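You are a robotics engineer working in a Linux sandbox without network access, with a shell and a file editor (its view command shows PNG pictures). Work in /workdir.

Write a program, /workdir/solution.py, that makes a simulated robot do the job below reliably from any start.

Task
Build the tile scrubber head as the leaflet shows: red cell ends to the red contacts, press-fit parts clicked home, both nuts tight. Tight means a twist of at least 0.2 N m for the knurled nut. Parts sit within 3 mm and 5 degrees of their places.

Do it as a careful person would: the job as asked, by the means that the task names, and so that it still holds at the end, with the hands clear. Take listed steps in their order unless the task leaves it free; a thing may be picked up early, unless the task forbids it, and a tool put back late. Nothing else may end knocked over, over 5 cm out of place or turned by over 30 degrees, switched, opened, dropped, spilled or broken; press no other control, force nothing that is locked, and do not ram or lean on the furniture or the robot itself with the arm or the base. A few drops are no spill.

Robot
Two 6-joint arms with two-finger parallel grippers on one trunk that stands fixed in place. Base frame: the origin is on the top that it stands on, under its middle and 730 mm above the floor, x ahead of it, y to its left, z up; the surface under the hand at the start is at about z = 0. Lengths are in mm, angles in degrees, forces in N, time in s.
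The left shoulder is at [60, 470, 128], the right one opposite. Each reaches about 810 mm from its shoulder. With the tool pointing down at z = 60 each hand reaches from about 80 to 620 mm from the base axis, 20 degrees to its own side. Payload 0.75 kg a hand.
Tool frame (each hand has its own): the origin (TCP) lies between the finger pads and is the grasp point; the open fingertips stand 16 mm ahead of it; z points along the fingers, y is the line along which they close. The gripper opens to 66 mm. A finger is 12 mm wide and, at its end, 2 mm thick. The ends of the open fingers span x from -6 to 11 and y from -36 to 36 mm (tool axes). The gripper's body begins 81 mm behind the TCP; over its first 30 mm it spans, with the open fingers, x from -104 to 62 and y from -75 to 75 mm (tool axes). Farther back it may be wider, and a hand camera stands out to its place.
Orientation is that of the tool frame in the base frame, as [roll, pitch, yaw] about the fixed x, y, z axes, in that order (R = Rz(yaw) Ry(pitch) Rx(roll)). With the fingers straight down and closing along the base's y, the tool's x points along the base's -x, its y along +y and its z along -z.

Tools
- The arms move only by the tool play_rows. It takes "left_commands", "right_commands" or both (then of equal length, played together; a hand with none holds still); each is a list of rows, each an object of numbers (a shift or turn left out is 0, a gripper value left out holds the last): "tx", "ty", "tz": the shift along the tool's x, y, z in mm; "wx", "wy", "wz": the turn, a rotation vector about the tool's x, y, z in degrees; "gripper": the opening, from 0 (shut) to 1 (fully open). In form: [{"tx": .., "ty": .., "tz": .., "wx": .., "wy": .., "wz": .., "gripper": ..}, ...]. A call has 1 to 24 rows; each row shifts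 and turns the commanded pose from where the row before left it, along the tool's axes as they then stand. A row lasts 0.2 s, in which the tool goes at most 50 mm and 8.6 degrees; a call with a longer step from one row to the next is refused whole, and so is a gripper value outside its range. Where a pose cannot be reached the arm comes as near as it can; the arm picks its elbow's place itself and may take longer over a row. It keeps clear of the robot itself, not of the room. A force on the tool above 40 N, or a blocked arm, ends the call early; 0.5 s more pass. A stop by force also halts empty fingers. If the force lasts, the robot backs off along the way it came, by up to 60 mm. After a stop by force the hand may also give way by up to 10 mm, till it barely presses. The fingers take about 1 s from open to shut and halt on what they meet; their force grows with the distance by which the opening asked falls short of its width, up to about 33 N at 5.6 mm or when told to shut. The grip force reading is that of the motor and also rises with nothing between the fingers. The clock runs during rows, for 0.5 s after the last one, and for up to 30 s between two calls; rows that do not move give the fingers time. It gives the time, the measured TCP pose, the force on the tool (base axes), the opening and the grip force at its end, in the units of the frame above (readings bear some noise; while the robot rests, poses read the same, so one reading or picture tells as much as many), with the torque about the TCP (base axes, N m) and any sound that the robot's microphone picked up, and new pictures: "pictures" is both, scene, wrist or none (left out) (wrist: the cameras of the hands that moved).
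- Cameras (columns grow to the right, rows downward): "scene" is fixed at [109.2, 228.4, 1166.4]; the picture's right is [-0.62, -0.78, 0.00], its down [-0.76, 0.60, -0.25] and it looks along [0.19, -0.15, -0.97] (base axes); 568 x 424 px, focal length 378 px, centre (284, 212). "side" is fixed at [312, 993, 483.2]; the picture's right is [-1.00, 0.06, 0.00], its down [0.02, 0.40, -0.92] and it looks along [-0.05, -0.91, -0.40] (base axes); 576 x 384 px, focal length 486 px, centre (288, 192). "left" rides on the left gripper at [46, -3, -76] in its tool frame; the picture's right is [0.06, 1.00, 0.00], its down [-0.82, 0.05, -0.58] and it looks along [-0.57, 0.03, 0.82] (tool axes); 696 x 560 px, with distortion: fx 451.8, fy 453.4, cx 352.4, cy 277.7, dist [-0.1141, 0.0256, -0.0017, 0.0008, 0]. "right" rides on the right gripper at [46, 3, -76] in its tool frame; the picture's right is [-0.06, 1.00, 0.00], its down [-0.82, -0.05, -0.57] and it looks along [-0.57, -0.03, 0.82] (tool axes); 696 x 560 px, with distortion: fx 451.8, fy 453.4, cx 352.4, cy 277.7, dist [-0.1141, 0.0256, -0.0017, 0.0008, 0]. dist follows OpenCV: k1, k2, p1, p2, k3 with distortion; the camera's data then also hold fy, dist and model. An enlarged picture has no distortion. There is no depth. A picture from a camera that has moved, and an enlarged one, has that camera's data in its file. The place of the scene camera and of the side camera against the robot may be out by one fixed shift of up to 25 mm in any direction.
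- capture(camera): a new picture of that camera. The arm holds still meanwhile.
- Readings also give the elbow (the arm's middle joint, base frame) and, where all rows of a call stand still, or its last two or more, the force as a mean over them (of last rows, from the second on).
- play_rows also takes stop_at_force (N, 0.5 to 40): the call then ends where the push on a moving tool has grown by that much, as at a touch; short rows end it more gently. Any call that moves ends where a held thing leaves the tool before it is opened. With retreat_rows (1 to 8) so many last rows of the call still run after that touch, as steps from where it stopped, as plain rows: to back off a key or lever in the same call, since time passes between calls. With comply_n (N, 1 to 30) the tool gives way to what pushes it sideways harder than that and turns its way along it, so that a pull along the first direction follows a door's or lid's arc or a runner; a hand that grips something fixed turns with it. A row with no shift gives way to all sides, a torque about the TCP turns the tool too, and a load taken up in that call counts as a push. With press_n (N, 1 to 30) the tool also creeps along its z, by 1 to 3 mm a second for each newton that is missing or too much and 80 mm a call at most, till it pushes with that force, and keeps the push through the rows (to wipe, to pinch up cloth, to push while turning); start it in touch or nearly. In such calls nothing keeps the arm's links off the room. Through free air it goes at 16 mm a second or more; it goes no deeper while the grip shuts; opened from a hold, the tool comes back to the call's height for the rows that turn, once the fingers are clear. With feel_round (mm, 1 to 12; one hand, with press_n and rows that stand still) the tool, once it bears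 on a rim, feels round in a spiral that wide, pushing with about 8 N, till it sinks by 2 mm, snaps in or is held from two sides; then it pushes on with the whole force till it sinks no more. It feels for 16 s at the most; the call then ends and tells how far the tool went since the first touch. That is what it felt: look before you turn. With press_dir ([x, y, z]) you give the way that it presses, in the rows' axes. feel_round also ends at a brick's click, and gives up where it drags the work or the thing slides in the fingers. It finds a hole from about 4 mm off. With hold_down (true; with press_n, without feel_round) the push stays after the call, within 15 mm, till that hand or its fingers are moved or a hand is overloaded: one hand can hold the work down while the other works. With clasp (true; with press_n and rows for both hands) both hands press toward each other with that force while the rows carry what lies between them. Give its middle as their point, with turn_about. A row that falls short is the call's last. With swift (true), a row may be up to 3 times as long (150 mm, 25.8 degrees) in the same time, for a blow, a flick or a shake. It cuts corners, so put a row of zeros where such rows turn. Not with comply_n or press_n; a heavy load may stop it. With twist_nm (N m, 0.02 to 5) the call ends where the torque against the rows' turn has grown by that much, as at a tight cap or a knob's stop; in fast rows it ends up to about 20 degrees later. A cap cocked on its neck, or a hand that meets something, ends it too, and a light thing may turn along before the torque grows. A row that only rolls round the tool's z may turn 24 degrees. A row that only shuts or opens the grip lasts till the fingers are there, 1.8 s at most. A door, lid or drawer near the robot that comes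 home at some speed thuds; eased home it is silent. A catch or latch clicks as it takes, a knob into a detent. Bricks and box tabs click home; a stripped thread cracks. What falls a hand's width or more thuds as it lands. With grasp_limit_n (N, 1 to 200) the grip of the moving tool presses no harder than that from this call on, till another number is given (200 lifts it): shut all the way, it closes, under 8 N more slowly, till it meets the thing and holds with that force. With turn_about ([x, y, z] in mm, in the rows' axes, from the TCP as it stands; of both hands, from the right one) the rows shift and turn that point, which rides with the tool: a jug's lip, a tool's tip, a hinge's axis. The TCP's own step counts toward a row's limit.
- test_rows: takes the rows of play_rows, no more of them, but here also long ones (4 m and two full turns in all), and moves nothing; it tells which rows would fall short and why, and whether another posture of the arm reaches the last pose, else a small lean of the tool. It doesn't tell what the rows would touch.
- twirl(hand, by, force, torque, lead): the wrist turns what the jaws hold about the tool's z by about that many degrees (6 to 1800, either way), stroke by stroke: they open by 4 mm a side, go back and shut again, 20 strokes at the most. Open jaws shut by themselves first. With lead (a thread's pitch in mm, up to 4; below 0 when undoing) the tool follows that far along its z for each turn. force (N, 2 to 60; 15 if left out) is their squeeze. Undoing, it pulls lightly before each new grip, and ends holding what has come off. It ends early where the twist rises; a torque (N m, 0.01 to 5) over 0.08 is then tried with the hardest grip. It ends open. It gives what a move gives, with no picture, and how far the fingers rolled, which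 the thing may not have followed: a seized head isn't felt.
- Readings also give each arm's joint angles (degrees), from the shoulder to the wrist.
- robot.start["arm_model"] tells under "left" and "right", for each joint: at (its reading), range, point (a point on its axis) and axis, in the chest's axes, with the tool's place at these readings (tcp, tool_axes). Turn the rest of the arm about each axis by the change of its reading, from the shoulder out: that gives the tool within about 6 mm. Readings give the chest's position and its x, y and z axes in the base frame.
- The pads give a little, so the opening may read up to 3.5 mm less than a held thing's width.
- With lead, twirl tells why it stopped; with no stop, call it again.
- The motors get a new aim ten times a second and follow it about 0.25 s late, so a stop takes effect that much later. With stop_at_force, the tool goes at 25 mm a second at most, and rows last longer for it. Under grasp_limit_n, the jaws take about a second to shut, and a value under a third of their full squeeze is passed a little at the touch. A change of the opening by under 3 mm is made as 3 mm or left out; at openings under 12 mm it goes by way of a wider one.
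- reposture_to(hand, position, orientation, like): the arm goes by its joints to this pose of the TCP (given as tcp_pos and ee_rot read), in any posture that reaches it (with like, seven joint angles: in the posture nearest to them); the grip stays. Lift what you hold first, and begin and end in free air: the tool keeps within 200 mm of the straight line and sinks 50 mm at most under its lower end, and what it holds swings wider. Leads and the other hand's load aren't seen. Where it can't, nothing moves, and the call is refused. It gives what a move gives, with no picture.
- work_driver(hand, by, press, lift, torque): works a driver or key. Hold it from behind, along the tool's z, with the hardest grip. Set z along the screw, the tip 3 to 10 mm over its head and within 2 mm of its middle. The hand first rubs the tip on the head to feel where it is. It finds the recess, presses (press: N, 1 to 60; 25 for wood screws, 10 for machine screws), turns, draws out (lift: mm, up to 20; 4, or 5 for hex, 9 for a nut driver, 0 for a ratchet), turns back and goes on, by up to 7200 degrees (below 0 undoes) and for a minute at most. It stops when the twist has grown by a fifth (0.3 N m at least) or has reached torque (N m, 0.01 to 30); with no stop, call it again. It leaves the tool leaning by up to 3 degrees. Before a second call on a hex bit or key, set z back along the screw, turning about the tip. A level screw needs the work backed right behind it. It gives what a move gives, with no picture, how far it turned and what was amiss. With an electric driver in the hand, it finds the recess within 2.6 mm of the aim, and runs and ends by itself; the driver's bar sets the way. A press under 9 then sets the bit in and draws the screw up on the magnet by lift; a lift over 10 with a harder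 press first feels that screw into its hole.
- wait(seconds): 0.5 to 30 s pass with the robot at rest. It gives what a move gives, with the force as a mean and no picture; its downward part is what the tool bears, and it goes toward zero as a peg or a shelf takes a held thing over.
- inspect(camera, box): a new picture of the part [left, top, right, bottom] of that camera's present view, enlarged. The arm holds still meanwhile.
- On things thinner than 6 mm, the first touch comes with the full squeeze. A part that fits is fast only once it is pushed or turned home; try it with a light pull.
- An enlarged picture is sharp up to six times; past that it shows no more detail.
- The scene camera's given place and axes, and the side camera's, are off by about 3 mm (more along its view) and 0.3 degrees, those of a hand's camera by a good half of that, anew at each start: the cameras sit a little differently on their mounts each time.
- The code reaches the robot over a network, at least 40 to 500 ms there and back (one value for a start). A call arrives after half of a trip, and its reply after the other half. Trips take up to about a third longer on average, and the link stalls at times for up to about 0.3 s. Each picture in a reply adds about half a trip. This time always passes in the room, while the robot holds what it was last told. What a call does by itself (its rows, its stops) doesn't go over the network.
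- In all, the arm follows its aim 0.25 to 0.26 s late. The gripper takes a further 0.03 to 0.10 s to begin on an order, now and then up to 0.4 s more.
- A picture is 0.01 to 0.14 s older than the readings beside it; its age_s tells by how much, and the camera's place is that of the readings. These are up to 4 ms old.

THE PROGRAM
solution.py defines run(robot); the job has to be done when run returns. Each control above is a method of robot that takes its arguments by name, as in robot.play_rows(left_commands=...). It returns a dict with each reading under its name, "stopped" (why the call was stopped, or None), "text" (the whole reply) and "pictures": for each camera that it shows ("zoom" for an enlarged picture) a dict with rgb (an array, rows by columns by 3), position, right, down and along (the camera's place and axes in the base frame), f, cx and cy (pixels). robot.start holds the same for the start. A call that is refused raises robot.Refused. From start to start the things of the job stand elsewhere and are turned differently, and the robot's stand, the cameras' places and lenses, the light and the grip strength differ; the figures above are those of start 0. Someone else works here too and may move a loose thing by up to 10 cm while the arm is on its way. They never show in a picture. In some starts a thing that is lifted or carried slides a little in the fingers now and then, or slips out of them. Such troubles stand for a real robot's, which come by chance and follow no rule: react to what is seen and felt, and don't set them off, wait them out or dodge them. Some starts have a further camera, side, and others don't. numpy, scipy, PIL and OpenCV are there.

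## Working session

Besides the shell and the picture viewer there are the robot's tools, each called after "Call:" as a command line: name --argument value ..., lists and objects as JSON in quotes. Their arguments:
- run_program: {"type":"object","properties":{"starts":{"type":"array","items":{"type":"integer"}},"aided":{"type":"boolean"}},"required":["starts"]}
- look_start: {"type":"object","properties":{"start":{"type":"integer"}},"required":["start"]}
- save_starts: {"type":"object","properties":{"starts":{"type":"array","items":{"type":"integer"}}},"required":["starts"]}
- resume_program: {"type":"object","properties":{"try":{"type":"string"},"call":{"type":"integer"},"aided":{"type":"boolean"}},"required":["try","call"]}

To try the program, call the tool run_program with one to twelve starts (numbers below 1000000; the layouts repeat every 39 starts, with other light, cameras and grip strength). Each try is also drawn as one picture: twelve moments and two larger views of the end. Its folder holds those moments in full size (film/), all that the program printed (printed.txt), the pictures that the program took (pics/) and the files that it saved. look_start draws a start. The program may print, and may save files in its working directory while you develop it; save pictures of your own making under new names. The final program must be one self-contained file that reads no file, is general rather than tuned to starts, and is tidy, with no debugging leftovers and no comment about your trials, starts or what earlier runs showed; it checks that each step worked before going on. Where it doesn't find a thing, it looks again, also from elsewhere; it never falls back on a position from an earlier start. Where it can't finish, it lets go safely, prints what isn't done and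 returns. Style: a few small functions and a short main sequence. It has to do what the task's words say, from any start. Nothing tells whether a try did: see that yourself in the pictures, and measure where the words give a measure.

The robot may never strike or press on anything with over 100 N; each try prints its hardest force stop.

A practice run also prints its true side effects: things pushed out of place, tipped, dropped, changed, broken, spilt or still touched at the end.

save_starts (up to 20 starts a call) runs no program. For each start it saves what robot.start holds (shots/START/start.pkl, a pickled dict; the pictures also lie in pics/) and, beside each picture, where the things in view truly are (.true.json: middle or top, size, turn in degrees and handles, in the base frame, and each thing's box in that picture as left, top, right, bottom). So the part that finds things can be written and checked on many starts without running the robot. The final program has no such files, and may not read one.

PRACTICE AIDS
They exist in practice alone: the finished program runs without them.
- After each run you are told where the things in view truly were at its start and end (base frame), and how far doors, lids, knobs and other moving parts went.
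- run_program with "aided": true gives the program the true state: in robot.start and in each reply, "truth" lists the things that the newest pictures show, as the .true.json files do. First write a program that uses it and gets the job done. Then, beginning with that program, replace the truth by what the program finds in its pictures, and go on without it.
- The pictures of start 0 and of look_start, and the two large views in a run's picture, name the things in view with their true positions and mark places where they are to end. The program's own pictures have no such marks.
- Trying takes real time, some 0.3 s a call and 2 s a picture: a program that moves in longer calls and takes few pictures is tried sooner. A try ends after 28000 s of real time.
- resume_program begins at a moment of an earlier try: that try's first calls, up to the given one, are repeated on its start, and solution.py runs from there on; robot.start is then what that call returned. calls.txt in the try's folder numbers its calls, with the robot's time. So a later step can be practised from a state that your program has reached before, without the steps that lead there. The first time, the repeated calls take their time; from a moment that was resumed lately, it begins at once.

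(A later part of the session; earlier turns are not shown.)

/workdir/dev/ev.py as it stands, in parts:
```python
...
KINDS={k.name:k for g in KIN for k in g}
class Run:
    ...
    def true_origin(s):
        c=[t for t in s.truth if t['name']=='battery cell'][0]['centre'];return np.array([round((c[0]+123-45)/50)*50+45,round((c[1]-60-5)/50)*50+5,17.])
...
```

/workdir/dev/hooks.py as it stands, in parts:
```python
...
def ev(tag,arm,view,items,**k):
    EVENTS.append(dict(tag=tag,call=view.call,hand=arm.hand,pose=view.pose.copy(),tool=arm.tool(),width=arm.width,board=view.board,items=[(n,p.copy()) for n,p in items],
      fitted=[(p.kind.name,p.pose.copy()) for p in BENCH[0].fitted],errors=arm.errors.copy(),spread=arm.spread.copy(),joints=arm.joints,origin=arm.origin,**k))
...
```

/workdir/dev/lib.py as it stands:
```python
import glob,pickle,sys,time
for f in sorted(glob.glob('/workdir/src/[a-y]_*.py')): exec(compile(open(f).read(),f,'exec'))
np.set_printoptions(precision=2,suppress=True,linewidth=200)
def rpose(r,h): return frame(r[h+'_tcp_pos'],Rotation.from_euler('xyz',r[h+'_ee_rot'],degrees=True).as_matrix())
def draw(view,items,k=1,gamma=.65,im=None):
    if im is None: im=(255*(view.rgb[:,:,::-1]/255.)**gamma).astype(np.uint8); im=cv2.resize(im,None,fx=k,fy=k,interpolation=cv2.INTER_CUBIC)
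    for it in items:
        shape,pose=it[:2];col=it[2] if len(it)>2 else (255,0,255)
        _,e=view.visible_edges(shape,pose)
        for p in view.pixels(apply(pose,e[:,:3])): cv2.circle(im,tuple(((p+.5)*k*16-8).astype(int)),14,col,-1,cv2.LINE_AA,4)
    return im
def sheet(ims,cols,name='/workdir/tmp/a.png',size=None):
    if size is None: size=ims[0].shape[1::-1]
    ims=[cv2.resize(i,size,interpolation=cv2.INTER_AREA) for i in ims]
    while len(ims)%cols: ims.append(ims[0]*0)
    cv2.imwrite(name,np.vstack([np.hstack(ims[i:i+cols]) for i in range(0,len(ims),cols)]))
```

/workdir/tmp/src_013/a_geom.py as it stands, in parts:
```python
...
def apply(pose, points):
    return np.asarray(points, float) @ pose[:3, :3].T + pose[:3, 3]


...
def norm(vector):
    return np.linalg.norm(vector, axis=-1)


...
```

```bash
cd /workdir; cat dev/hooks.py | cut -c1-260; cat tmp/lr.py | cut -c1-220 | head -40
```

```text
# ======== development hooks
import pickle,time,traceback
np.set_printoptions(precision=1,suppress=True,linewidth=200)
WALL=[];CALLS=[];EVENTS=[];LINES=[];NOW=[0.0];BENCH=[None];SCENES=[]
def say(*a): LINES.append('%4d %6.1f '%(len(CALLS),NOW[0])+' '.join(str(x) for x in a))
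class Rec:
    def __init__(s,r): s.r=r;s.start=r.start;s.Refused=r.Refused
    def __getattr__(s,name):
        def call(**k):
            try: r=getattr(s.r,name)(**k)
            except s.Refused as e: say('REFUSED',name,str(e)[:300]);raise
            NOW[0]=r.get('time',NOW[0]);WALL.append(time.time())
            rec={a:b for a,b in r.items() if a!='pictures'};rec['pictures']={c:{a:b for a,b in p.items() if a!='rgb'} for c,p in (r.get('pictures') or {}).items()}
            CALLS.append((name,k,rec))
            if r.get('stopped'): say('STOPPED',r['stopped'][:90])
            if 'out of reach' in r['text']: say('REACH')
            if r.get('heard'): say('HEARD',r['heard'])
            return r
        return call
def wrap(owner,name,after=None,before=None):
    f=owner[name] if isinstance(owner,dict) else getattr(owner,name)
    def g(*a,**k):
        c=before(*a,**k) if before else None
        try: r=f(*a,**k)
        except Exception as e:
            if not getattr(e,'said',0):
                say('SETBACK in',name,str(e)[:90]);e.said=1
                if not isinstance(e,Setback): say('ERROR',traceback.format_exc()[-900:])
            raise
        if after: after(r,c,*a,**k)
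        return r
    if isinstance(owner,dict): owner[name]=g
    else: setattr(owner,name,g)
G=globals();LASTFIT=[None];LASTVIEW=[None]
def ev(tag,arm,view,items,**k):
    EVENTS.append(dict(tag=tag,call=view.call,hand=arm.hand,pose=view.pose.copy(),tool=arm.tool(),width=arm.width,board=view.board,items=[(n,p.copy()) for n,p in items],
      fitted=[(p.kind.name,p.pose.copy()) for p in BENCH[0].fitted],errors=arm.errors.copy(),spread=arm.spread.copy(),joints=arm.joints,origin=arm.origin,**k))
def _hv(v,c,b,a): v.call=len(CALLS);LASTVIEW[0]=v
wrap(Bench,'hand_view',_hv)
def _sv(v,c,b,points):
    cv2.imwrite('scene_%d.png'%len(CALLS),v.rgb[:,:,::-1]);SCENES.append(dict(call=len(CALLS),f=v.focal[0],cx=v.centre[0]+.5,cy=v.centre[1]+.5,pose=v.pose.copy(),board=v.board))
wrap(Bench,'scene_view',_sv)
wrap(Arm,'learn',lambda r,c,a,fit,*x:LASTFIT.__setitem__(0,fit))
def _reg(r,c,b,a,v,w=None): say('  register',r,'s%.2f e%.0f'%(LASTFIT[0].score,LASTFIT[0].evidence) if r else '',gap(c,a.tool()));ev('register',a,v,[],ok=r,prior=c,load=a.load and (a.load.kind.name,a.tool()@a.hold))
wrap(Bench,'register',_reg,lambda b,a,v,w=None:a.tool())
FITS=[];REFS=[]
for n in ('track','recognise'): wrap(G,n,lambda r,c,*a,**k:FITS.append(r))
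wrap(G,'polish',lambda r,c,*a,**k:REFS.append(r))
REF=[];wrap(G,'refine',lambda r,c,*a,**k:(REF.append(r),REF.__delitem__(slice(0,-4))))
def _watch(r,c,b,a):
    f=max(REF[-3:],key=lambda f:f.evidence);say('  watch s%.2f e%.0f'%(f.score,f.evidence),gap(c,a.tool()@a.hold));SCENES[-1].update(prior=c,fit=f.pose,tool=a.tool())
wrap(Bench,'watch',_watch,lambda b,a:a.tool()@a.hold)
def _sight(r,c,b,a,p,thorough):
    f=max(FITS,key=lambda f:f.merit+(f.score>SEEN));say('  sight',p.kind.name,r,'T' if thorough else '','m%.2f s%.2f'%(f.merit,f.score),'tilt %.0f'%tilt_of(p.pose),p.middle,'moved',p.middle-apply(c[0],p.kind.middle),'turned %.0f'%(tilt_of(p.pose)-tilt_of(c[0])
    ev('sight',a,LASTVIEW[0],[(p.kind.name,p.pose)],ok=r,prior=c[0],thorough=thorough,loose=[(q.kind.name,q.pose.copy()) for q in b.loose if q is not p])
wrap(Bench,'sight',_sight,lambda b,a,p,thorough:(p.pose.copy(),a.tool(),FITS.clear()))
def _hold(f,c,a,v,*x):
    P=a.tool()@a.hold;say('  hold s%.2f e%.0f'%(f.score,f.evidence),'slid',gap(c,a.hold),'at',P[:3,3],'ax',P[:2,2]*57.3,'F',np.array(a.reply.get(a.hand+'_contact_force')),'w%.1f'%a.width)
    ev('hold',a,v,[(a.load.kind.name,P)],prior=a.tool()@c,score=f.score)
wrap(G,'check_hold',_hold,lambda a,*x:a.hold.copy())
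wrap(G,'check_way_round',lambda r,c,a,v:len(a.load.kind.rests)>1 and say('  flipped e%.0f'%REFS[-1].evidence,'FLIP' if c[:3,2]@a.hold[:3,2]<0 else ''),lambda a,v:a.hold.copy())
wrap(G,'approach',lambda r,c,b,p,route:say(' grip',r[0].hand,'w%.0f tooltilt %.0f'%(r[2],180-tilt_of(r[1])),'q',r[0].solve(r[1]).round()))
wrap(Route,'place',lambda r,c,route,a:say(' place','SEAT' if r[1] else 'STAGE tilt %.0f'%tilt_of(r[0]),'tooltilt %.0f'%(180-tilt_of(r[0]@inv(a.hold))),'q',a.solve(r[0]@inv(a.hold)).round()))
wrap(Arm,'stroke',lambda r,c,a,goal,point=(0,0,TIP),*x,**k:say('  stroke from',c,'to',apply(a.tool()-goal,point),gap(goal,a.tool())[3:]),lambda a,goal,point=(0,0,TIP),*x,**k:apply(a.tool()-goal,point))
wrap(Arm,'dip',lambda r,c,a,depth,push,*x:say('  dip %.1f push %d'%(depth,push),'went',a.tool()[:3,3]-c),lambda a,*x:a.tool()[:3,3])
wrap(Arm,'let_go',lambda r,c,a,o,rise:say('  let go',o and round(o),'w%.1f'%a.width))
wrap(Arm,'roll',lambda r,c,a,angle,*x,**k:say('  roll %.0f'%angle,np.array(x),'J6 %.1f'%a.joints[5],'tip',apply(a.tool(),(0,0,TIP)),'w%.1f'%a.width,'M',a.reply.get(a.hand+'_moment'),'F',a.reply.get(a.hand+'_contact_force'),a.reply.get(a.hand+'_finger_force')))
wrap(G,'wiggle',lambda r,c,*x:say('  wiggle'))
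wrap(G,'line_up',lambda r,c,*x:say(' lined up h %.1f'%r))
wrap(G,'measure',lambda r,c,*x:say('  off',r))
wrap(Arm,'set_fingers',lambda r,c,a,o:say('  fingers %.0f -> %.1f'%(o,a.width),'tip',apply(a.tool(),(PAD,0,TIP))))
def _seen(p,c,b,a,seat,*x):
    f=max(REFS,key=lambda f:f.evidence);say('  SEEN' if p else '  UNSEEN','s%.2f e%.0f'%(f.score,f.evidence),gap(seat.pose,matched(seat.kind,f.pose,seat.pose)));ev('seated',a,LASTVIEW[0],[(seat.kind.name,f.pose)],seat=seat.pose)
wrap(G,'seen_at',_seen,lambda *a:REFS.clear())
wrap(G,'fit_part',None,lambda b,seat:say('PART',b.seats.index(seat),seat.kind.name,'cpu %.0f'%time.process_time()))
def _survey(r,c,b):
    say('survey origin',b.origin,'missing',[k.name for g in KIN for k in b.missing(g)],'inside',[p.kind.name for p in b.loose if p.in_housing],'scene moved',c is not None and gap(np.eye(4),c@inv(b.scene_pose)))
    SCENES[-1].update(pose=b.scene_pose,loose=[(p.kind.name,p.pose.copy()) for p in b.loose],fitted=[(p.kind.name,p.pose.copy()) for p in b.fitted])
wrap(Bench,'survey',_survey,lambda b:b.scene_pose)
wrap(Bench,'overlook',lambda r,c,b,p,d:say('overlook',p,d,r.hand))
for n in ('pick','set_down','put_back','recover','enter','press_home','insert','bring','screw_down','run_down','nut_height','withdraw'): wrap(G,n)
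wrap(Bench,'calibrate');wrap(Bench,'find')
def _init(r,c,b,robot): BENCH[0]=b
wrap(Bench,'__init__',_init)
_persist=persist;START=[None]
def dump():
    open('trace.txt','w').write('\n'.join(LINES)+'\n')
def persist(bench,step,*d,**k):
    if step is fit_part and PLAN.get(START[0]) is not None and bench.seats.index(d[0]) not in PLAN[START[0]]: return True
    ok=_persist(bench,step,*d,tries=TRIES);dump()
    if not ok: say('GAVE UP')
    if not ok and step is fit_part and KEEP_GOING and bench.seats.index(d[0]) not in (8,9,10):
        return _persist(bench,lambda b:recover(b,False),tries=2)
    return ok
_run=run
def run(robot):
    key=np.r_[robot.start['left_tcp_pos'],robot.start['right_tcp_pos'],robot.start['pictures']['scene']['position']]
    START[0]=next((s for s,k in KEYS.items() if norm(key-k)<.3),None)
    try: _run(Rec(robot))
    except Exception: say(traceback.format_exc());print(traceback.format_exc()[-600:])
    finally:
        say('END cpu %.0f wall %.0f'%(time.process_time(),WALL[-1]-WALL[0]),[a.lags.round(2).tolist() for a in BENCH[0].arms]);dump()
        pickle.dump(dict(wall=WALL,calls=CALLS,events=EVENTS,scenes=SCENES,truth=robot.start.get('truth'),mounts={a.hand:a.mount for a in BENCH[0].arms}),open('log.pkl','wb'))
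__name__='x'
exec(open('/workdir/dev/ev.py').read())
for name in sys.argv[1:]:
    R=Run(name);out=[]
    for e in R.events:
        if e['tag']!='seated': continue
        n,p=e['items'][0];K=KINDS[n]
        if K is NUT and len([o for o in out if 'nut' in o])>2: continue
        v=R.view(e);fing=list(v.screens)
        A=Group([(HOUSING,np.eye(4))]+[(KINDS[m].core,q) for m,q in e['fitted'] if not(m==n and norm(q[:2,3]-p[:2,3])<5)])
        I=np.eye(4);st=firmness(.3,.1)
        a=refine(v,A,I,I,st,(2,));v.screens=fing+[(K.rough,p,0)];b=refine(v,A,I,I,st,(2,))
        v.screens=fing+[(A,I,-.3)];f=refine(v,K.shape,p,p,st,(2,))
        out.append('%d %s s%.2f e%.0f hidden %.0f'%(e['call'],n[-5:],f.score,f.evidence,a.evidence-max(b.evidence,0)))
    print(name,' | '.join(out))
```

```bash
cd /workdir; for s in 7 8 10 11 12 14 16 17 18 19; do echo == $s; awk '/ PART /{p=$4" "$5} /SETBACK/{ if (!($0 ~ /in let_go/)) print p": "$0}' runs/014_start$s/trace.txt | sed -E 's/ +/ /g' | cut -c1-130; done
```

```text
== 7
0 fuse: 43 129.6 SETBACK in dip stopped in row 2 (left hand): the force on the tool passed its limit at 40 N (the readings
0 fuse: 48 146.9 SETBACK in measure the part has swung in the fingers
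0 fuse: 79 254.0 SETBACK in line_up the part does not come to rest over its seat
0 fuse: 89 288.6 SETBACK in line_up the part does not come to rest over its seat
0 fuse: 106 354.1 SETBACK in pick the part has moved
0 fuse: 121 419.5 SETBACK in approach no hand can take the part where it lies
== 8
0 fuse: 30 79.6 SETBACK in pick the part has moved
5 idler: 152 461.2 SETBACK in dip stopped in row 3 (left hand): the force on the tool passed its limit at 40 N (the readings
11 knurled: 277 855.7 SETBACK in nut_height the nut is not on its stud
11 knurled: 306 927.1 SETBACK in line_up stopped in row 8 (right hand): the force on the tool passed its limit at 40 N (the readin
11 knurled: 308 933.3 SETBACK in recover stopped in row 5 (right hand): the force on the tool passed its limit at 40 N (the readin
== 10
0 fuse: 29 102.3 SETBACK in pick the part has moved
2 motor: 124 382.5 SETBACK in dip stopped in row 2 (right hand): the force on the tool passed its limit at 40 N (the reading
3 cell: 146 437.4 SETBACK in press_home the part does not go home
3 cell: 151 453.5 SETBACK in measure the part has swung in the fingers
5 idler: 211 610.9 SETBACK in dip stopped in row 2 (left hand): the force on the tool passed its limit at 40 N (the readings
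10 sole: 320 901.1 SETBACK in insert the part did not stay in its seat
11 knurled: 346 959.6 SETBACK in insert the part did not stay in its seat
11 knurled: 387 1094.8 SETBACK in nut_height the nut is not on its stud
11 knurled: 412 1146.9 SETBACK in line_up stopped in row 8 (right hand): the force on the tool passed its limit at 40 N (the readi
11 knurled: 414 1152.5 SETBACK in recover stopped in row 4 (right hand): the force on the tool passed its limit at 40 N (the readi
11 knurled: 416 1157.8 SETBACK in recover stopped in row 4 (right hand): the force on the tool passed its limit at 40 N (the readi
== 11
1 control: 58 171.5 SETBACK in dip stopped in row 3 (right hand): the force on the tool passed its limit at 40 N (the reading
1 control: 66 192.1 SETBACK in measure the part has swung in the fingers
1 control: 92 255.9 SETBACK in dip stopped in row 3 (right hand): the force on the tool passed its limit at 40 N (the reading
2 motor: 118 315.3 SETBACK in line_up the part slipped out of the fingers
2 motor: 134 357.1 SETBACK in approach the part is not where it was seen
5 idler: 216 587.9 SETBACK in dip stopped in row 4 (left hand): the force on the tool passed its limit at 40 N (the readings
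15 brush: 483 1374.3 SETBACK in press_home the part does not go home
15 brush: 495 1419.6 SETBACK in insert the part did not stay in its seat
== 12
2 motor: 94 284.6 SETBACK in line_up the part slipped out of the fingers
2 motor: 124 360.9 SETBACK in dip stopped in row 3 (right hand): the force on the tool passed its limit at 40 N (the reading
7 pinion: 203 570.0 SETBACK in dip stopped in row 4 (left hand): the force on the tool passed its limit at 40 N (the readings
7 pinion: 207 579.8 SETBACK in place there is no way to set the part down as it is held
7 pinion: 231 638.5 SETBACK in measure the part has swung in the fingers
16 brush: 471 1378.5 SETBACK in press_home the part does not go home
16 brush: 479 1401.9 SETBACK in press_home the part does not go home
== 14
: 20 60.4 SETBACK in calibrate the left hand does not see the housing
: 38 120.8 SETBACK in calibrate the left hand does not see the housing
0 fuse: 67 217.4 SETBACK in pick the part has moved
2 motor: 146 415.4 SETBACK in measure the part has swung in the fingers
5 idler: 207 574.0 SETBACK in dip stopped in row 3 (left hand): the force on the tool passed its limit at 40 N (the readings
10 sole: 296 791.5 SETBACK in approach the part is not where it was seen
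12 knurled: 461 1264.0 SETBACK in roll stopped in row 18 (left hand): the force on the tool passed its limit at 40 N (the reading
12 knurled: 493 1334.8 SETBACK in nut_height the nut is not on its stud
12 knurled: 521 1392.8 SETBACK in set_down stopped in row 10 (left hand): the force on the tool passed its limit at 40 N (the read
== 16
12 knurled: 274 744.3 SETBACK in insert the part did not stay in its seat
12 knurled: 311 859.0 SETBACK in roll stopped in row 23 (right hand): the held thing left the tool; the commanded pose is now th
12 knurled: 336 905.3 SETBACK in roll stopped in row 1 (left hand): the force on the tool passed its limit at 40 N (the readings
12 knurled: 353 933.3 SETBACK in nut_height the nut is not on its stud
12 knurled: 374 971.3 SETBACK in pick stopped in row 6 (right hand): the force on the tool passed its limit at 40 N (the reading
== 17
1 control: 76 213.2 SETBACK in dip stopped in row 4 (right hand): the force on the tool passed its limit at 40 N (the reading
1 control: 87 242.9 SETBACK in dip stopped in row 3 (right hand): the force on the tool passed its limit at 40 N (the reading
1 control: 119 335.7 SETBACK in measure the part has swung in the fingers
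1 control: 126 356.3 SETBACK in measure the part has swung in the fingers
1 control: 157 446.5 SETBACK in dip stopped in row 3 (right hand): the force on the tool passed its limit at 43 N (the reading
5 idler: 234 691.2 SETBACK in dip stopped in row 3 (left hand): the force on the tool passed its limit at 40 N (the readings
7 pinion: 252 750.8 SETBACK in pick the part has moved
10 sole: 327 951.0 SETBACK in set_down stopped in row 10 (left hand): the force on the tool passed its limit at 47 N (the reading
10 sole: 332 966.6 SETBACK in set_down stopped in row 18 (left hand): the force on the tool passed its limit at 48 N (the reading
12 knurled: 501 1552.1 SETBACK in nut_height the nut is not on its stud
12 knurled: 524 1606.3 SETBACK in set_down stopped in row 9 (left hand): the force on the tool passed its limit at 40 N (the readi
== 18
1 control: 72 193.6 SETBACK in dip stopped in row 4 (right hand): the force on the tool passed its limit at 40 N (the reading
8 drive: 190 517.1 SETBACK in dip stopped in row 3 (left hand): the force on the tool passed its limit at 40 N (the readings
11 knurled: 271 738.8 SETBACK in nut_height the nut is not on its stud
11 knurled: 298 796.8 SETBACK in line_up stopped in row 9 (right hand): the force on the tool passed its limit at 40 N (the readin
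== 19
15 brush: 410 1313.5 SETBACK in insert the part did not stay in its seat
```

```bash
cd /workdir; python3 dev/ev.py 014:10:320,346 014:11:495 014:16:274 014:19:410 014:8:277 full; for x in "10 320" "10 346" "11 495" "16 274" "19 410"; do set -- $x; echo == $x; awk -v c=$2 '$1>=c-4 && $1<=c+1' runs/014_start$1/trace.txt | sed -E 's/ +/ /g' | cut -c1-150 | grep -v register; done
```

```text
== 10 320
 316 894.3 dip 9.3 push 2 went [ -1.2 -0.1 -13.7]
 316 894.3 hold s0.71 e92 slid [-0. -0. -0.1 -0.1 -0.7 -0. ] at [-1.8 -0. 79.9] ax [ 1.7 -0.9] F [-6.9 14.2 -2.3] w6.5
 317 894.3 watch s0.64 e281 [ 0.3 0.1 0. -0. -0. 0. ]
 317 894.3 off [ -1.1 -0.1 -12.4]
 318 897.3 hold s0.67 e55 slid [ 0.1 0.2 0.2 -0.4 1.1 -0.2] at [-1.3 1.5 59.8] ax [-0.4 -0.4] F [ 11.6 -22.4 0.2] w6.5
 319 897.3 watch s0.63 e275 [-0.1 -0.1 0. -0. -0. -0. ]
 319 897.3 off [-1.5 1.3 0.8]
 320 901.1 let go 14 w13.3
 320 901.1 UNSEEN s0.24 e1 [-0.3 0.2 -1.3 0.5 -1.1 -0.2]
 320 901.1 SETBACK in insert the part did not stay in its seat
 321 905.1 let go 21 w21.4
== 10 346
 342 946.4 hold s0.68 e49 slid [-0.1 0. 0.2 0. -0.3 0. ] at [-54.3 0.3 87.3] ax [-0.3 -1.2] F [ -6.8 -10.6 -0.7] w24.6
 342 946.4 off [ 1.7 0.1 11.3]
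 343 948.8 stroke from [ 1.6 -0. 6.3] to [-0.3 -0.8 -1.4] [-0.4 0.3 -0.3]
 343 948.8 hold s0.65 e44 slid [-0. -0. 0. 0. -0.1 0. ] at [-55.8 -0.7 79.2] ax [ 0.1 -0.1] F [ -7. -13.2 -1.6] w24.6
 343 948.8 off [ 0.3 -0.7 3.2]
 343 948.8 lined up h 3.2
 344 951.5 dip 8.7 push 2 went [-0.4 0. -5.7]
 344 951.5 hold s0.64 e44 slid [ 0. -0. -0. -0. 0.1 -0. ] at [-56.1 -0.9 73.4] ax [0.3 0.5] F [-5.7 -8.3 3.3] w24.6
 344 951.5 off [-0.1 -0.8 -2.6]
 345 956.1 wiggle
 345 956.1 hold s0.73 e49 slid [ 0.2 0. 0.1 0. -0.2 0. ] at [-55.8 -0.4 68.3] ax [0.4 0.2] F [ 5.3 9.1 -1.8] w24.6
 345 956.1 off [ 0.3 -0.4 -7.6]
 346 959.6 let go 32 w31.6
 346 959.6 UNSEEN s0.34 e10 [ 0.2 0.2 -1.7 -0.7 0.4 -0. ]
 346 959.6 SETBACK in insert the part did not stay in its seat
 347 963.9 let go 40 w39.6
== 11 495
 491 1402.5 hold s0.42 e40 slid [-0.5 -0. 0.1 0.3 -1. 0.1] at [-1.1 58.5 73.9] ax [ 1. -0.1] F [11.8 23. 8.8] w21.8
 491 1402.5 off [-0.9 -1.5 3.2]
 492 1407.5 wiggle
 492 1407.5 hold s0.47 e53 slid [ 0. -0. 0.1 -0.1 0. -0. ] at [-2.3 59.4 73.2] ax [ 0.3 -0.1] F [13.4 22.1 9.9] w21.8
 492 1407.5 off [-2.2 -0.6 2.6]
 493 1410.3 hold s0.48 e56 slid [-0.1 0. -0.2 -0. -0.3 -0. ] at [-2.2 59.2 73.1] ax [ 0.5 -0.1] F [-12.1 -16.9 1.9] w21.8
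 493 1410.3 off [-2.1 -0.8 2.5]
 494 1415.1 wiggle
 494 1415.1 hold s0.43 e39 slid [ 0.1 -0.1 0. 0.1 0.2 0. ] at [-1.8 60. 72.7] ax [ 0.3 -0.2] F [10.4 21. 9.1] w21.8
 494 1415.1 off [-1.7 -0. 2.1]
 495 1419.6 let go 29 w28.8
 495 1419.6 UNSEEN s0.32 e27 [-0.6 0.1 3.5 -0.1 -1.8 -0. ]
 495 1419.6 SETBACK in insert the part did not stay in its seat
 496 1424.8 let go 37 w37.0
== 16 274
 270 731.4 fingers 0 -> 24.8 tip [-154. -136.1 5.4]
 271 733.2 hold s0.73 e57 slid [-0.5 -0.2 0.3 0.2 -0.5 -0.1] at [-153.8 -137.5 21.3] ax [-0.2 -0.5] F [ 3.4 4.7 -6. ] w24.8
 271 733.2 flipped e33 
 271 733.2 place SEAT tooltilt 15 q [51. 49. 38. -2. 79. 4.]
 272 737.1 hold s0.69 e53 slid [ 0.1 0. -0.1 -0.2 0.2 0. ] at [57. -0.5 83.8] ax [-0.3 -0.5] F [0.9 0.8 4.6] w24.8
 272 737.1 off [ 0.9 -0.6 7.9]
 272 737.1 lined up h 7.9
 273 740.5 dip 13.4 push 2 went [ -0.8 0.6 -16. ]
 273 740.5 hold s0.74 e53 slid [-0.4 -0. 0.1 -0.1 -1.7 0. ] at [56. 0.2 68.2] ax [-0.6 -0.8] F [7.5 8.5 3.9] w24.8
 273 740.5 off [-0.1 0.1 -7.7]
 274 744.3 let go 32 w31.7
 274 744.3 UNSEEN s0.34 e13 [-0.3 0.1 -1.9 0.2 0.4 -0. ]
 274 744.3 SETBACK in insert the part did not stay in its seat
 275 748.5 let go 40 w39.6
== 19 410
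 406 1294.8 hold s0.43 e43 slid [ 0. -0. 0.2 -0. 0.2 0. ] at [ 1. 60.3 73.7] ax [-0.1 -0.3] F [14.8 22.8 11. ] w21.8
 406 1294.8 off [0.9 0.2 3.1]
 407 1300.3 wiggle
 407 1300.3 hold s0.46 e50 slid [ 0. -0. 0.1 0.2 -0. 0. ] at [-0. 60.7 73.2] ax [ 0. -0.5] F [13.9 26.1 10.9] w21.8
 407 1300.3 off [-0. 0.5 2.5]
 408 1303.6 hold s0.46 e49 slid [-0. 0. -0.1 -0. -0.2 -0. ] at [-0.3 60.2 73.1] ax [ 0.3 -0.2] F [ 0.2 -1.7 6.5] w21.8
 408 1303.6 off [-0.3 0.1 2.5]
 409 1309.0 wiggle
 409 1309.0 hold s0.48 e54 slid [ 0. -0. 0.1 0.1 0.3 0. ] at [-0.4 61.1 72.1] ax [ 0.1 -0.3] F [-1.4 -1.7 0.1] w21.8
 409 1309.0 off [-0.4 1. 1.5]
 410 1313.5 let go 29 w28.8
 410 1313.5 SEEN s0.42 e55 [ 0.1 -0. 3.6 -1.3 0.7 -0. ]
 410 1313.5 SETBACK in insert the part did not stay in its seat
 411 1318.6 let go 37 w36.8
```

View /workdir/tmp/a.png

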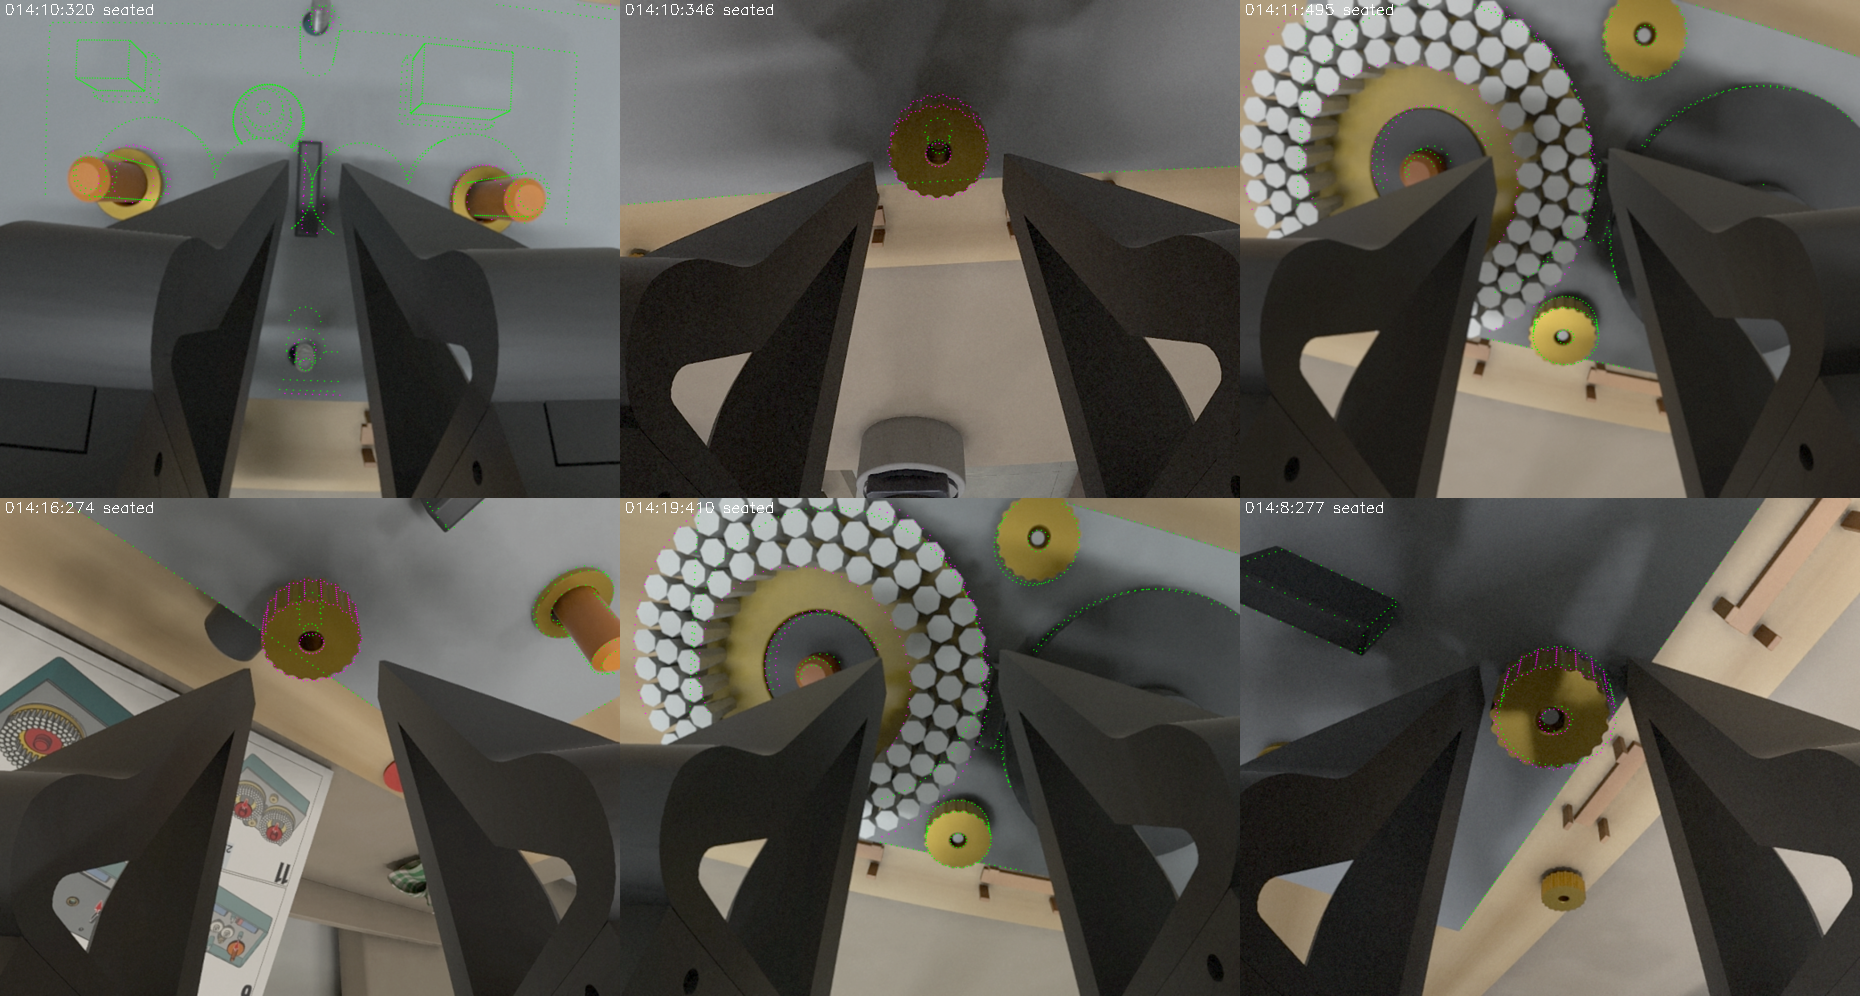

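```bash
cd /workdir; sed -n 1,119p src/d_parts.py | cut -c1-200
```

```text
# ---------------------------------------------------------------- the parts, in the housing's frame
# The world's origin is the middle of the housing's underside, on the board's top.

TABLE, DECK = -17.0, 27.2
RIM, BOSS = DECK + 31.45, DECK + 15.1
SOLE, SHAFT_TOP, THREAD = RIM + 0.4, BOSS + 50, 7.2
IDLER_PINS, DRIVE_PINS, STUDS = [(0, 18), (0, -18)], [(0, 60), (0, -60)], [(-56, 0), (56, 0)]
CRADLES, WELL, FUSE_SOCKET, MODULE_SOCKET = [(-43, 55), (-43, -55)], (26.9, 18), (44, 78.05), (44, -55)


def box(*spans):
    return list(itertools.product(*spans))


def housing_shape():
    shape, inside = Shape(2.5), rectangle((137.8, 231.9))
    shape.outline(inside, RIM).outline(inside, DECK).ring(14.1, DECK, WELL)
    shape.solid(box((-69, 69), (-116, 116), (0, DECK))).solid(np.vstack([circle(13, x, (29.5, 0), 12)[:, ::-1] for x in (73, 107.5)]))
    for k in (-1, 1):
        shape.line([k * 72.8, -110, RIM], [k * 72.8, 110, RIM]).line([-64, k * 119.8, RIM], [64, k * 119.8, RIM])
        shape.solid(box((k * 68.9, k * 72.8), (-119.8, 119.8), (0, RIM)))
        shape.solid(box((-72.8, 72.8), (k * 115.95, k * 119.8), (0, RIM)))
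    for at in IDLER_PINS + DRIVE_PINS:
        shape.turned([(6.26, DECK, 1), (6.26, BOSS, 1), (2.88, BOSS, 1), (2.88, BOSS + 11.8, 0), (1.84, BOSS + 13, 1)], at)
    for at in STUDS:
        shape.turned([(6.95, DECK, 1), (6.95, RIM + 0.4, 1), (3.1, RIM + 0.4, 1), (3.1, RIM + 16.1, 0), (2, RIM + 17.3, 1)], at)
    for x, y in CRADLES:
        shape.block((10.55, 50.9), DECK, DECK + 2.4, (x, y), foot=0)
        for k in (-1, 1):
            shape.block((15.6, 3.75), DECK, DECK + 16.6, (x, y + k * 35.2))
            for across in (-10.9, 10.9):
                shape.block((2.7, 5.5), DECK, DECK + 12.95, (x + across, y + k * 24))
    for at, outer, inner in ((FUSE_SOCKET, (17.75, 23.7), (10.4, 16.75)), (MODULE_SOCKET, (25.7, 37.7), (18.45, 30.8))):
        shape.block(outer, DECK, DECK + 9.25, at).outline(rectangle(inner, at), DECK + 9.25)
    return shape


def plug_shape(body, foot):
    sole = rectangle(np.subtract(foot, 3.6))
    shape = Shape(1.0).block(body, 10, 26).block(foot, 1.8, 9.99).outline(sole, 0, 0.5)
    return shape.solid(np.vstack([np.c_[sole, np.zeros(4)], np.c_[rectangle(foot), np.full(4, 1.8)]]))


def gear_shapes(teeth, root, tip, z0, z1, hub, bore=0.0, mouth=0.0):
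    """The shape with its teeth, a rough one with a smooth rim, and one with only the edges that stay as it spins."""
    middle = (root + tip) / 2
    rough = Shape(1.5).turned([(middle, z0, 1), (middle, z1, 1)])
    shapes = Shape(1.0).gear(teeth, root, tip, z0, z1), rough, Shape(1.5).solid(rough.solids[0])
    for shape in shapes:
        shape.turned(hub)
        if bore:
            shape.ring(bore, max(z1, hub[-1][1]) + 0.01).ring(mouth, -0.01)
    return shapes


def ring_shape():
    shape = Shape(2.5).ring(54.4, 0).ring(54.4, 8.5, weight=0.5).ring(20.55, 8.51).ring(20.55, 0)
    shape.ring(31.9, 29, weight=0.4).ring(53.9, 29, weight=0.4)
    return shape.hoop(20.55, 54.4, 0, 8.5).hoop(32.2, 53.6, 8.5, 28.8)


def plate_shape():
    shape = Shape(2.5).block((146, 240), 0, 4, foot=0.3).block((26.4, 5.9), 4, 23, foot=0.7)
    for at in DRIVE_PINS:
        shape.turned([(11.9, 4, 0.5), (11.9, 6.6, 1)], at).ring(7.15, 6.61, at)
    for at in STUDS:
        shape.ring(4.1, 4.01, at)
    return shape


def attitudes(most_tilt, step, spins):
    """Rotations that cover all directions of an axis up to a tilt, with these spins about the axis."""
    found = []
    for tilt in np.arange(0, most_tilt + 1, step):
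        count = max(1, round(360 / step * math.sin(math.radians(tilt))))
        found += [rz(360 * k / count) @ ry(tilt) @ rz(spin) for k in range(count) for spin in spins]
    return np.array(found)


# A stretch, from low to high along the z of its pose in the part, that fingers can hold from both sides of its y.
Handle = collections.namedtuple("Handle", "width low high cost pose", defaults=(0, np.eye(4)))
CROSSWISE, ENDWISE = frame(rotation=rz(90)), frame(13 * UP, rx(90) @ ry(90))


class Kind:
    """A sort of part. Its rests are the (tilt, spin) in which it can lie on a flat top, the likeliest first."""

    def __init__(self, name, shapes, colours, handles, rests, teeth=0, boxy=False):
        self.name, self.colours, self.handles, self.teeth, self.boxy = name, colours, handles, teeth, boxy
        self.shape, self.rough, self.core = shapes if teeth else [shapes] * 3
        points = np.vstack([self.shape.edges[:, :3], *self.shape.solids])
        self.corners = points[ConvexHull(points, qhull_options="C-0.05").vertices]
        self.middle = np.array([0, 0, points[:, 2].max() / 2])
        self.radius = norm(points - self.middle).max()
        self.skin = np.vstack([self.corners, self.rough.edges[::2, :3]])
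        self.spins = np.array([frame(rotation=rz(spin)) for spin in range(0, 360, 180 if boxy else 15)])
        self.rests = [ry(tilt) @ rz(spin) for tilt, spin in rests]
        self.attitudes = attitudes(135 if rests[0] == LIES else 180 if len(rests) > 1 else 45, 22.5 if boxy else 15, np.arange(8) * 22.5 if boxy else [0])

    def headings(self, rest, step):
        """All the ways, step degrees apart, in which the part can point while it lies in this rest."""
        span = 360 if abs(rest[2, 2]) < 0.99 else 180 if self.boxy else 1
        return np.array([rz(yaw) @ rest for yaw in np.arange(0, span, step)])

    def flipped(self, pose, width=0.0):
        """The pose, turned end for end about the handle that is nearest to this width."""
        handle = min(self.handles, key=lambda handle: abs(handle.width - width))
        return pose @ handle.pose @ frame((handle.low + handle.high) * UP, rx(180)) @ inv(handle.pose)


STANDS, LIES, HEADS = (0, 0), (90, 0), (180, 0)
HOUSING = housing_shape()
FUSE = Kind("fuse", plug_shape((19.8, 13.8), (15.8, 9.5)), dict(yellow=1),
            [Handle(14, 10, 26), Handle(20, 10, 26, 0.8, CROSSWISE), Handle(26, -6, 6, 2, ENDWISE)], [STANDS, (90, 90), LIES, HEADS], boxy=True)
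MODULE = Kind("control module", plug_shape((33.8, 21.8), (29.7, 17.6)), dict(green=1),
              [Handle(22, 10, 26), Handle(34, 10, 26, 0.8, CROSSWISE), Handle(26, -6, 6, 2, ENDWISE)], [STANDS, (90, 90), LIES, HEADS], boxy=True)
MOTOR = Kind("motor", Shape(1.0).turned([(11.9, 0, 0.5), (14, 2, 0.5), (14, 31.1, 1), (13.7, 31.1, 0), (13.7, 32.9, 0.5),
                                         (13.4, 33.9, 0.5), (2, 33.9, 0.5), (2, 45, 1)]),
             dict(dark=1, grey=1, white=1, table=0, board=-0.7, teal=-0.5), [Handle(28, 2, 32)], [STANDS, LIES])
```

```bash
cd /workdir; cat > tmp/ring.py <<'E'
import sys
__name__='x'
exec(open('/workdir/dev/ev.py').read())
for name in sys.argv[2:]:
    R=Run(name);print('==',name)
    kind=sys.argv[1];last=None
    for e in R.events:
        if e['tag'] in('hold','seated','sight') and kind in e['items'][0][0]:
            n,p=e['items'][0];m=apply(p,KINDS[n].middle)
            if abs(m[0])>75 or abs(m[1])>125: continue
            T=R.calls[e['call']-1][2].get('truth',[])
            out=[]
            for t in T:
                c=np.array(t['centre'])-R.true_origin()
                if norm(c[:2]-m[:2])<12 and c[2]>30: out.append('%s %s'%(t['name'][-6:],c.round(1)))
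            print(e['call'],e['tag'],m.round(1),(p[:2,2]*57.3).round(1),'|',' '.join(out))
E
python3 tmp/ring.py ring 014:11 014:12 014:19 | cut -c1-190
```

```text
== 014:11
472 hold [  2.3  61.9 113.2] [-0.2 -1.4] | e gear [-1. 60. 67.] g disc [-2. 59. 74.] h ring [  1.  61. 111.]
473 hold [ 0.2 59.3 95.1] [-0.4  0.2] | e gear [-1. 60. 67.] g disc [-2. 59. 74.] h ring [-1. 59. 93.]
474 hold [-0.6 58.  88.7] [0.3 0.3] | e gear [-1. 60. 67.] g disc [-2. 59. 74.] h ring [-2. 59. 87.]
475 hold [-0.6 58.6 89.8] [0.2 0.2] | e gear [-1. 60. 67.] g disc [-2. 60. 74.] h ring [-2. 59. 87.]
477 hold [ -0.4  60.  113.2] [-0.8 -1.3] | e gear [-2. 59. 67.] g disc [-2. 59. 74.] h ring [ -2.  60. 110.]
478 hold [ -0.   60.  100.9] [-0.8 -0.4] | e gear [-2. 59. 67.] g disc [-2. 59. 74.] h ring [-2. 60. 98.]
479 hold [-0.5 59.5 88.3] [0.7 1.1] | e gear [-2. 60. 67.] g disc [-2. 59. 74.] h ring [-2. 59. 86.]
480 hold [-0.9 59.  88.6] [0.  0.3] | e gear [-2. 60. 67.] g disc [-2. 59. 74.] h ring [-2. 59. 86.]
481 hold [-0.2 60.  89.1] [-1.1 -1. ] | e gear [-1. 60. 67.] g disc [-2. 59. 74.] h ring [-2. 60. 86.]
482 hold [-0.2 59.6 88.7] [ 1.1 -0.1] | e gear [-1. 60. 67.] g disc [-2. 59. 74.] h ring [-2. 59. 86.]
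483 hold [-0.6 59.5 88.5] [-0.  -0.5] | e gear [-2. 60. 67.] g disc [-2. 59. 74.] h ring [-3. 59. 86.]
485 hold [ -0.6  58.3 108. ] [-0.7 -1.1] | e gear [-2. 60. 67.] g disc [-3. 59. 74.] h ring [ -3.  58. 104.]
486 hold [ 0.3 60.5 99. ] [-0.2 -1.9] | e gear [-2. 60. 67.] g disc [-3. 59. 74.] h ring [-2. 60. 97.]
487 hold [ -1.4  60.3 103.6] [-0.1 -0.3] | e gear [-2. 60. 67.] g disc [-3. 59. 74.] h ring [ -3.  60. 101.]
488 hold [-1.  61.2 99.5] [-0.2  0.1] | e gear [-2. 60. 67.] g disc [-3. 59. 74.] h ring [-3. 61. 97.]
489 hold [-0.5 59.8 98.9] [0.4 0.2] | e gear [-2. 60. 67.] g disc [-3. 59. 74.] h ring [-3. 60. 97.]
490 hold [-0.7 59.3 87.9] [-0.1  0.8] | e gear [-2. 60. 68.] g disc [-2. 59. 74.] h ring [-3. 59. 86.]
491 hold [-0.9 58.5 88.4] [ 1.  -0.1] | e gear [-2. 60. 67.] g disc [-2. 60. 74.] h ring [-3. 59. 86.]
492 hold [-2.2 59.4 87.7] [ 0.3 -0.1] | e gear [-2. 60. 67.] g disc [-3. 60. 74.] h ring [-4. 60. 86.]
493 hold [-2.1 59.2 87.6] [ 0.5 -0.1] | e gear [-2. 60. 67.] g disc [-3. 60. 74.] h ring [-4. 60. 86.]
494 hold [-1.7 60.  87.2] [ 0.3 -0.2] | e gear [-2. 61. 67.] g disc [-2. 61. 74.] h ring [-3. 61. 86.]
495 seated [-1.1 60.1 88.6] [-1.8  0.1] | e gear [-2. 61. 67.] g disc [-3. 61. 74.] h ring [-3. 60. 85.]
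507 seated [-0.6 59.5 85.1] [0.9 0.6] | e gear [-2. 61. 67.] g disc [-3. 61. 74.] h ring [-3. 60. 85.]
517 hold [ -1.  -58.1 108.9] [-0.5 -0.5] | e gear [ -1. -60.  67.] g disc [ -1. -61.  74.] h ring [ -2. -58. 106.]
518 hold [ -1.  -60.9  93.8] [-0.5  0.4] | e gear [ -1. -60.  67.] g disc [ -2. -60.  74.] h ring [ -3. -61.  91.]
519 hold [ -2.5 -61.3  96.8] [ 0.4 -0.8] | e gear [ -2. -60.  67.] g disc [ -2. -61.  74.] h ring [ -3. -61.  94.]
520 hold [ -0.5 -60.7 102.3] [-0.4 -0.3] | e gear [ -2. -60.  67.] g disc [ -2. -61.  74.] h ring [ -1. -60.  99.]
521 hold [ -1.7 -61.4  88.9] [-0.   0.4] | e gear [ -2. -60.  67.] g disc [ -2. -61.  74.] h ring [ -2. -61.  86.]
522 hold [  0.4 -59.8  87.4] [-0.2  0. ] | e gear [ -1. -59.  67.] g disc [ -1. -59.  74.] h ring [ -1. -59.  86.]
523 hold [  0.3 -60.5  87.1] [ 0.2 -0.6] | e gear [ -1. -59.  67.] g disc [ -1. -59.  74.] h ring [ -1. -60.  86.]
524 seated [  0.2 -60.2  86.5] [ 0.3 -0.2] | e gear [ -1. -59.  67.] g disc [ -1. -59.  74.] h ring [ -1. -60.  85.]
== 014:12
452 hold [ -1.4  60.2 104.1] [-0.7 -0.7] | e gear [-1. 59. 67.] g disc [-2. 59. 74.] h ring [ -3.  59. 103.]
453 hold [ 0.  60.3 95.1] [-0.7 -0.3] | e gear [-1. 59. 67.] g disc [-2. 59. 74.] h ring [-1. 59. 94.]
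454 hold [-0.5 60.5 86.4] [-0.3  0.7] | e gear [-1. 59. 67.] g disc [-1. 59. 74.] h ring [-2. 59. 86.]
455 seated [-0.9 59.7 86.1] [-0.2 -0.2] | e gear [-1. 59. 67.] g disc [-2. 59. 74.] h ring [-2. 59. 85.]
463 hold [  1.2 -59.2 111. ] [-0.9 -0.5] | e gear [ -2. -61.  67.] g disc [ -3. -62.  74.] h ring [ -1. -60. 109.]
464 hold [  0.1 -58.2  97.6] [-0.3 -0.1] | e gear [ -2. -61.  67.] g disc [ -2. -60.  74.] h ring [ -2. -59.  95.]
465 hold [ -1.4 -60.3  95.9] [-0.   0.6] | e gear [ -2. -60.  67.] g disc [ -3. -60.  74.] h ring [ -3. -61.  93.]
466 hold [  0.5 -60.5  97. ] [-0.4 -0.7] | e gear [ -2. -60.  67.] g disc [ -3. -60.  74.] h ring [ -2. -61.  94.]
467 hold [  0.  -61.1  88. ] [ 0.5 -0.2] | e gear [ -2. -60.  67.] g disc [ -2. -60.  74.] h ring [ -2. -61.  86.]
468 hold [ -0.1 -61.   87.8] [-0.1 -0.2] | e gear [ -2. -60.  67.] g disc [ -2. -60.  74.] h ring [ -2. -61.  86.]
469 hold [ -0.  -60.4  88.4] [-0.1  0.2] | e gear [ -2. -60.  67.] g disc [ -2. -60.  74.] h ring [ -2. -60.  86.]
470 hold [ -0.1 -60.4  88.3] [-0.2 -0.2] | e gear [ -2. -60.  67.] g disc [ -2. -60.  74.] h ring [ -2. -60.  86.]
471 hold [ -0.1 -59.2  88.8] [ 0.1 -0.7] | e gear [ -2. -60.  67.] g disc [ -2. -60.  74.] h ring [ -2. -59.  86.]
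473 hold [  1.  -58.9 102.4] [-0.2 -0.5] | e gear [ -2. -60.  67.] g disc [ -2. -60.  74.] h ring [ -1. -59.  99.]
474 hold [  0.6 -59.8 101.2] [ 0.3 -0. ] | e gear [ -2. -60.  67.] g disc [ -2. -60.  74.] h ring [ -2. -59.  99.]
475 hold [ -0.3 -60.3  88.4] [1.  1.2] | e gear [ -2. -60.  67.] g disc [ -2. -59.  74.] h ring [ -3. -60.  86.]
476 hold [ -0.  -59.7  87.8] [-0.8 -0.3] | e gear [ -2. -60.  67.] g disc [ -2. -60.  74.] h ring [ -2. -59.  86.]
477 hold [  0.  -59.3  88.3] [-0.2 -0.6] | e gear [ -2. -60.  67.] g disc [ -2. -60.  74.] h ring [ -2. -59.  86.]
478 hold [ -0.  -59.1  88.2] [ 0.1 -0. ] | e gear [ -2. -60.  67.] g disc [ -2. -59.  74.] h ring [ -2. -58.  86.]
479 hold [ -0.5 -59.8  88.3] [-0.6 -1.3] | e gear [ -2. -60.  67.] g disc [ -2. -60.  74.] h ring [ -3. -59.  86.]
499 hold [  0.5 -57.6 105.2] [-0.4  0.1] | e gear [ -2. -60.  67.] g disc [ -2. -60.  74.] h ring [ -2. -57. 104.]
500 hold [  1.3 -58.6  97.6] [-0.2  0.2] | e gear [ -2. -60.  67.] g disc [ -2. -60.  74.] h ring [ -1. -58.  97.]
501 hold [  1.4 -60.9  98.1] [-0.2  0.2] | e gear [ -2. -60.  67.] g disc [ -2. -60.  74.] h ring [ -1. -61.  97.]
502 hold [  0.7 -60.4  99.3] [-0.3 -0.1] | e gear [ -2. -60.  67.] g disc [ -2. -60.  74.] h ring [ -2. -60.  98.]
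503 hold [  0.1 -60.4  89.2] [0.3 0.5] | e gear [ -2. -60.  67.] g disc [ -2. -60.  74.] h ring [ -3. -60.  88.]
504 hold [  0.6 -60.6  86.9] [-0.5 -0.6] | e gear [ -2. -60.  67.] g disc [ -2. -60.  74.] h ring [ -2. -60.  86.]
505 seated [  0.5 -60.3  85.9] [0.6 0.1] | e gear [ -2. -60.  67.] g disc [ -2. -60.  74.] h ring [ -2. -60.  85.]
== 014:19
402 hold [  3.2  59.8 112.8] [-0.6 -1.1] | e gear [-2. 60. 67.] g disc [-2. 59. 74.] h ring [  1.  60. 110.]
403 hold [ -0.1  59.5 102.2] [-0.   0.5] | e gear [-2. 60. 67.] g disc [-2. 59. 74.] h ring [-2. 60. 99.]
404 hold [  0.4  60.4 101.6] [-0.3 -0.4] | e gear [-2. 60. 67.] g disc [-2. 59. 74.] h ring [-2. 61. 99.]
405 hold [ 0.8 60.  88.5] [0.5 0.5] | e gear [-2. 60. 67.] g disc [-2. 60. 74.] h ring [-2. 60. 86.]
406 hold [ 0.9 60.2 88.2] [-0.1 -0.3] | e gear [-2. 60. 67.] g disc [-2. 60. 74.] h ring [-1. 61. 86.]
407 hold [-0.  60.5 87.7] [ 0.  -0.5] | e gear [-1. 61. 67.] g disc [-2. 61. 74.] h ring [-2. 61. 86.]
408 hold [-0.3 60.1 87.6] [ 0.3 -0.2] | e gear [-1. 61. 67.] g disc [-2. 61. 74.] h ring [-2. 61. 85.]
409 hold [-0.4 61.  86.6] [ 0.1 -0.3] | e gear [-1. 61. 67.] g disc [-2. 61. 74.] h ring [-2. 62. 86.]
410 seated [ 0.3 60.3 88.8] [0.7 1.3] | e gear [-1. 61. 67.] g disc [-2. 61. 74.] h ring [-2. 61. 85.]
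426 seated [ 0.  60.2 85.6] [-0.5  0.4] | e gear [-1. 61. 67.] g disc [-2. 61. 74.] h ring [-2. 61. 85.]
435 hold [  0.2 -58.8 109.5] [-0.7 -1. ] | e gear [ -2. -60.  67.] g disc [ -2. -61.  74.] h ring [ -1. -59. 108.]
436 hold [  0.8 -58.9 103.2] [-0.  -0.9] | e gear [ -2. -60.  67.] g disc [ -2. -61.  74.] h ring [ -1. -59. 101.]
437 hold [  1.  -59.2 101.9] [-0.4 -0. ] | e gear [ -2. -60.  67.] g disc [ -2. -61.  74.] h ring [  0. -60. 100.]
438 hold [  1.  -59.8  87.4] [-0.1  0.9] | e gear [ -1. -59.  67.] g disc [ -1. -60.  74.] h ring [  0. -60.  86.]
439 hold [  1.1 -60.2  87.4] [-0.3  0. ] | e gear [ -1. -59.  67.] g disc [ -1. -60.  74.] h ring [  0. -60.  86.]
440 hold [  1.3 -58.9  86.4] [-0.3 -0.2] | e gear [ -1. -59.  67.] g disc [  0. -59.  74.] h ring [  0. -59.  85.]
441 seated [  1.2 -59.5  86.8] [-0.1 -0.3] | e gear [ -1. -59.  67.] g disc [  0. -59.  74.] h ring [  0. -59.  85.]
```

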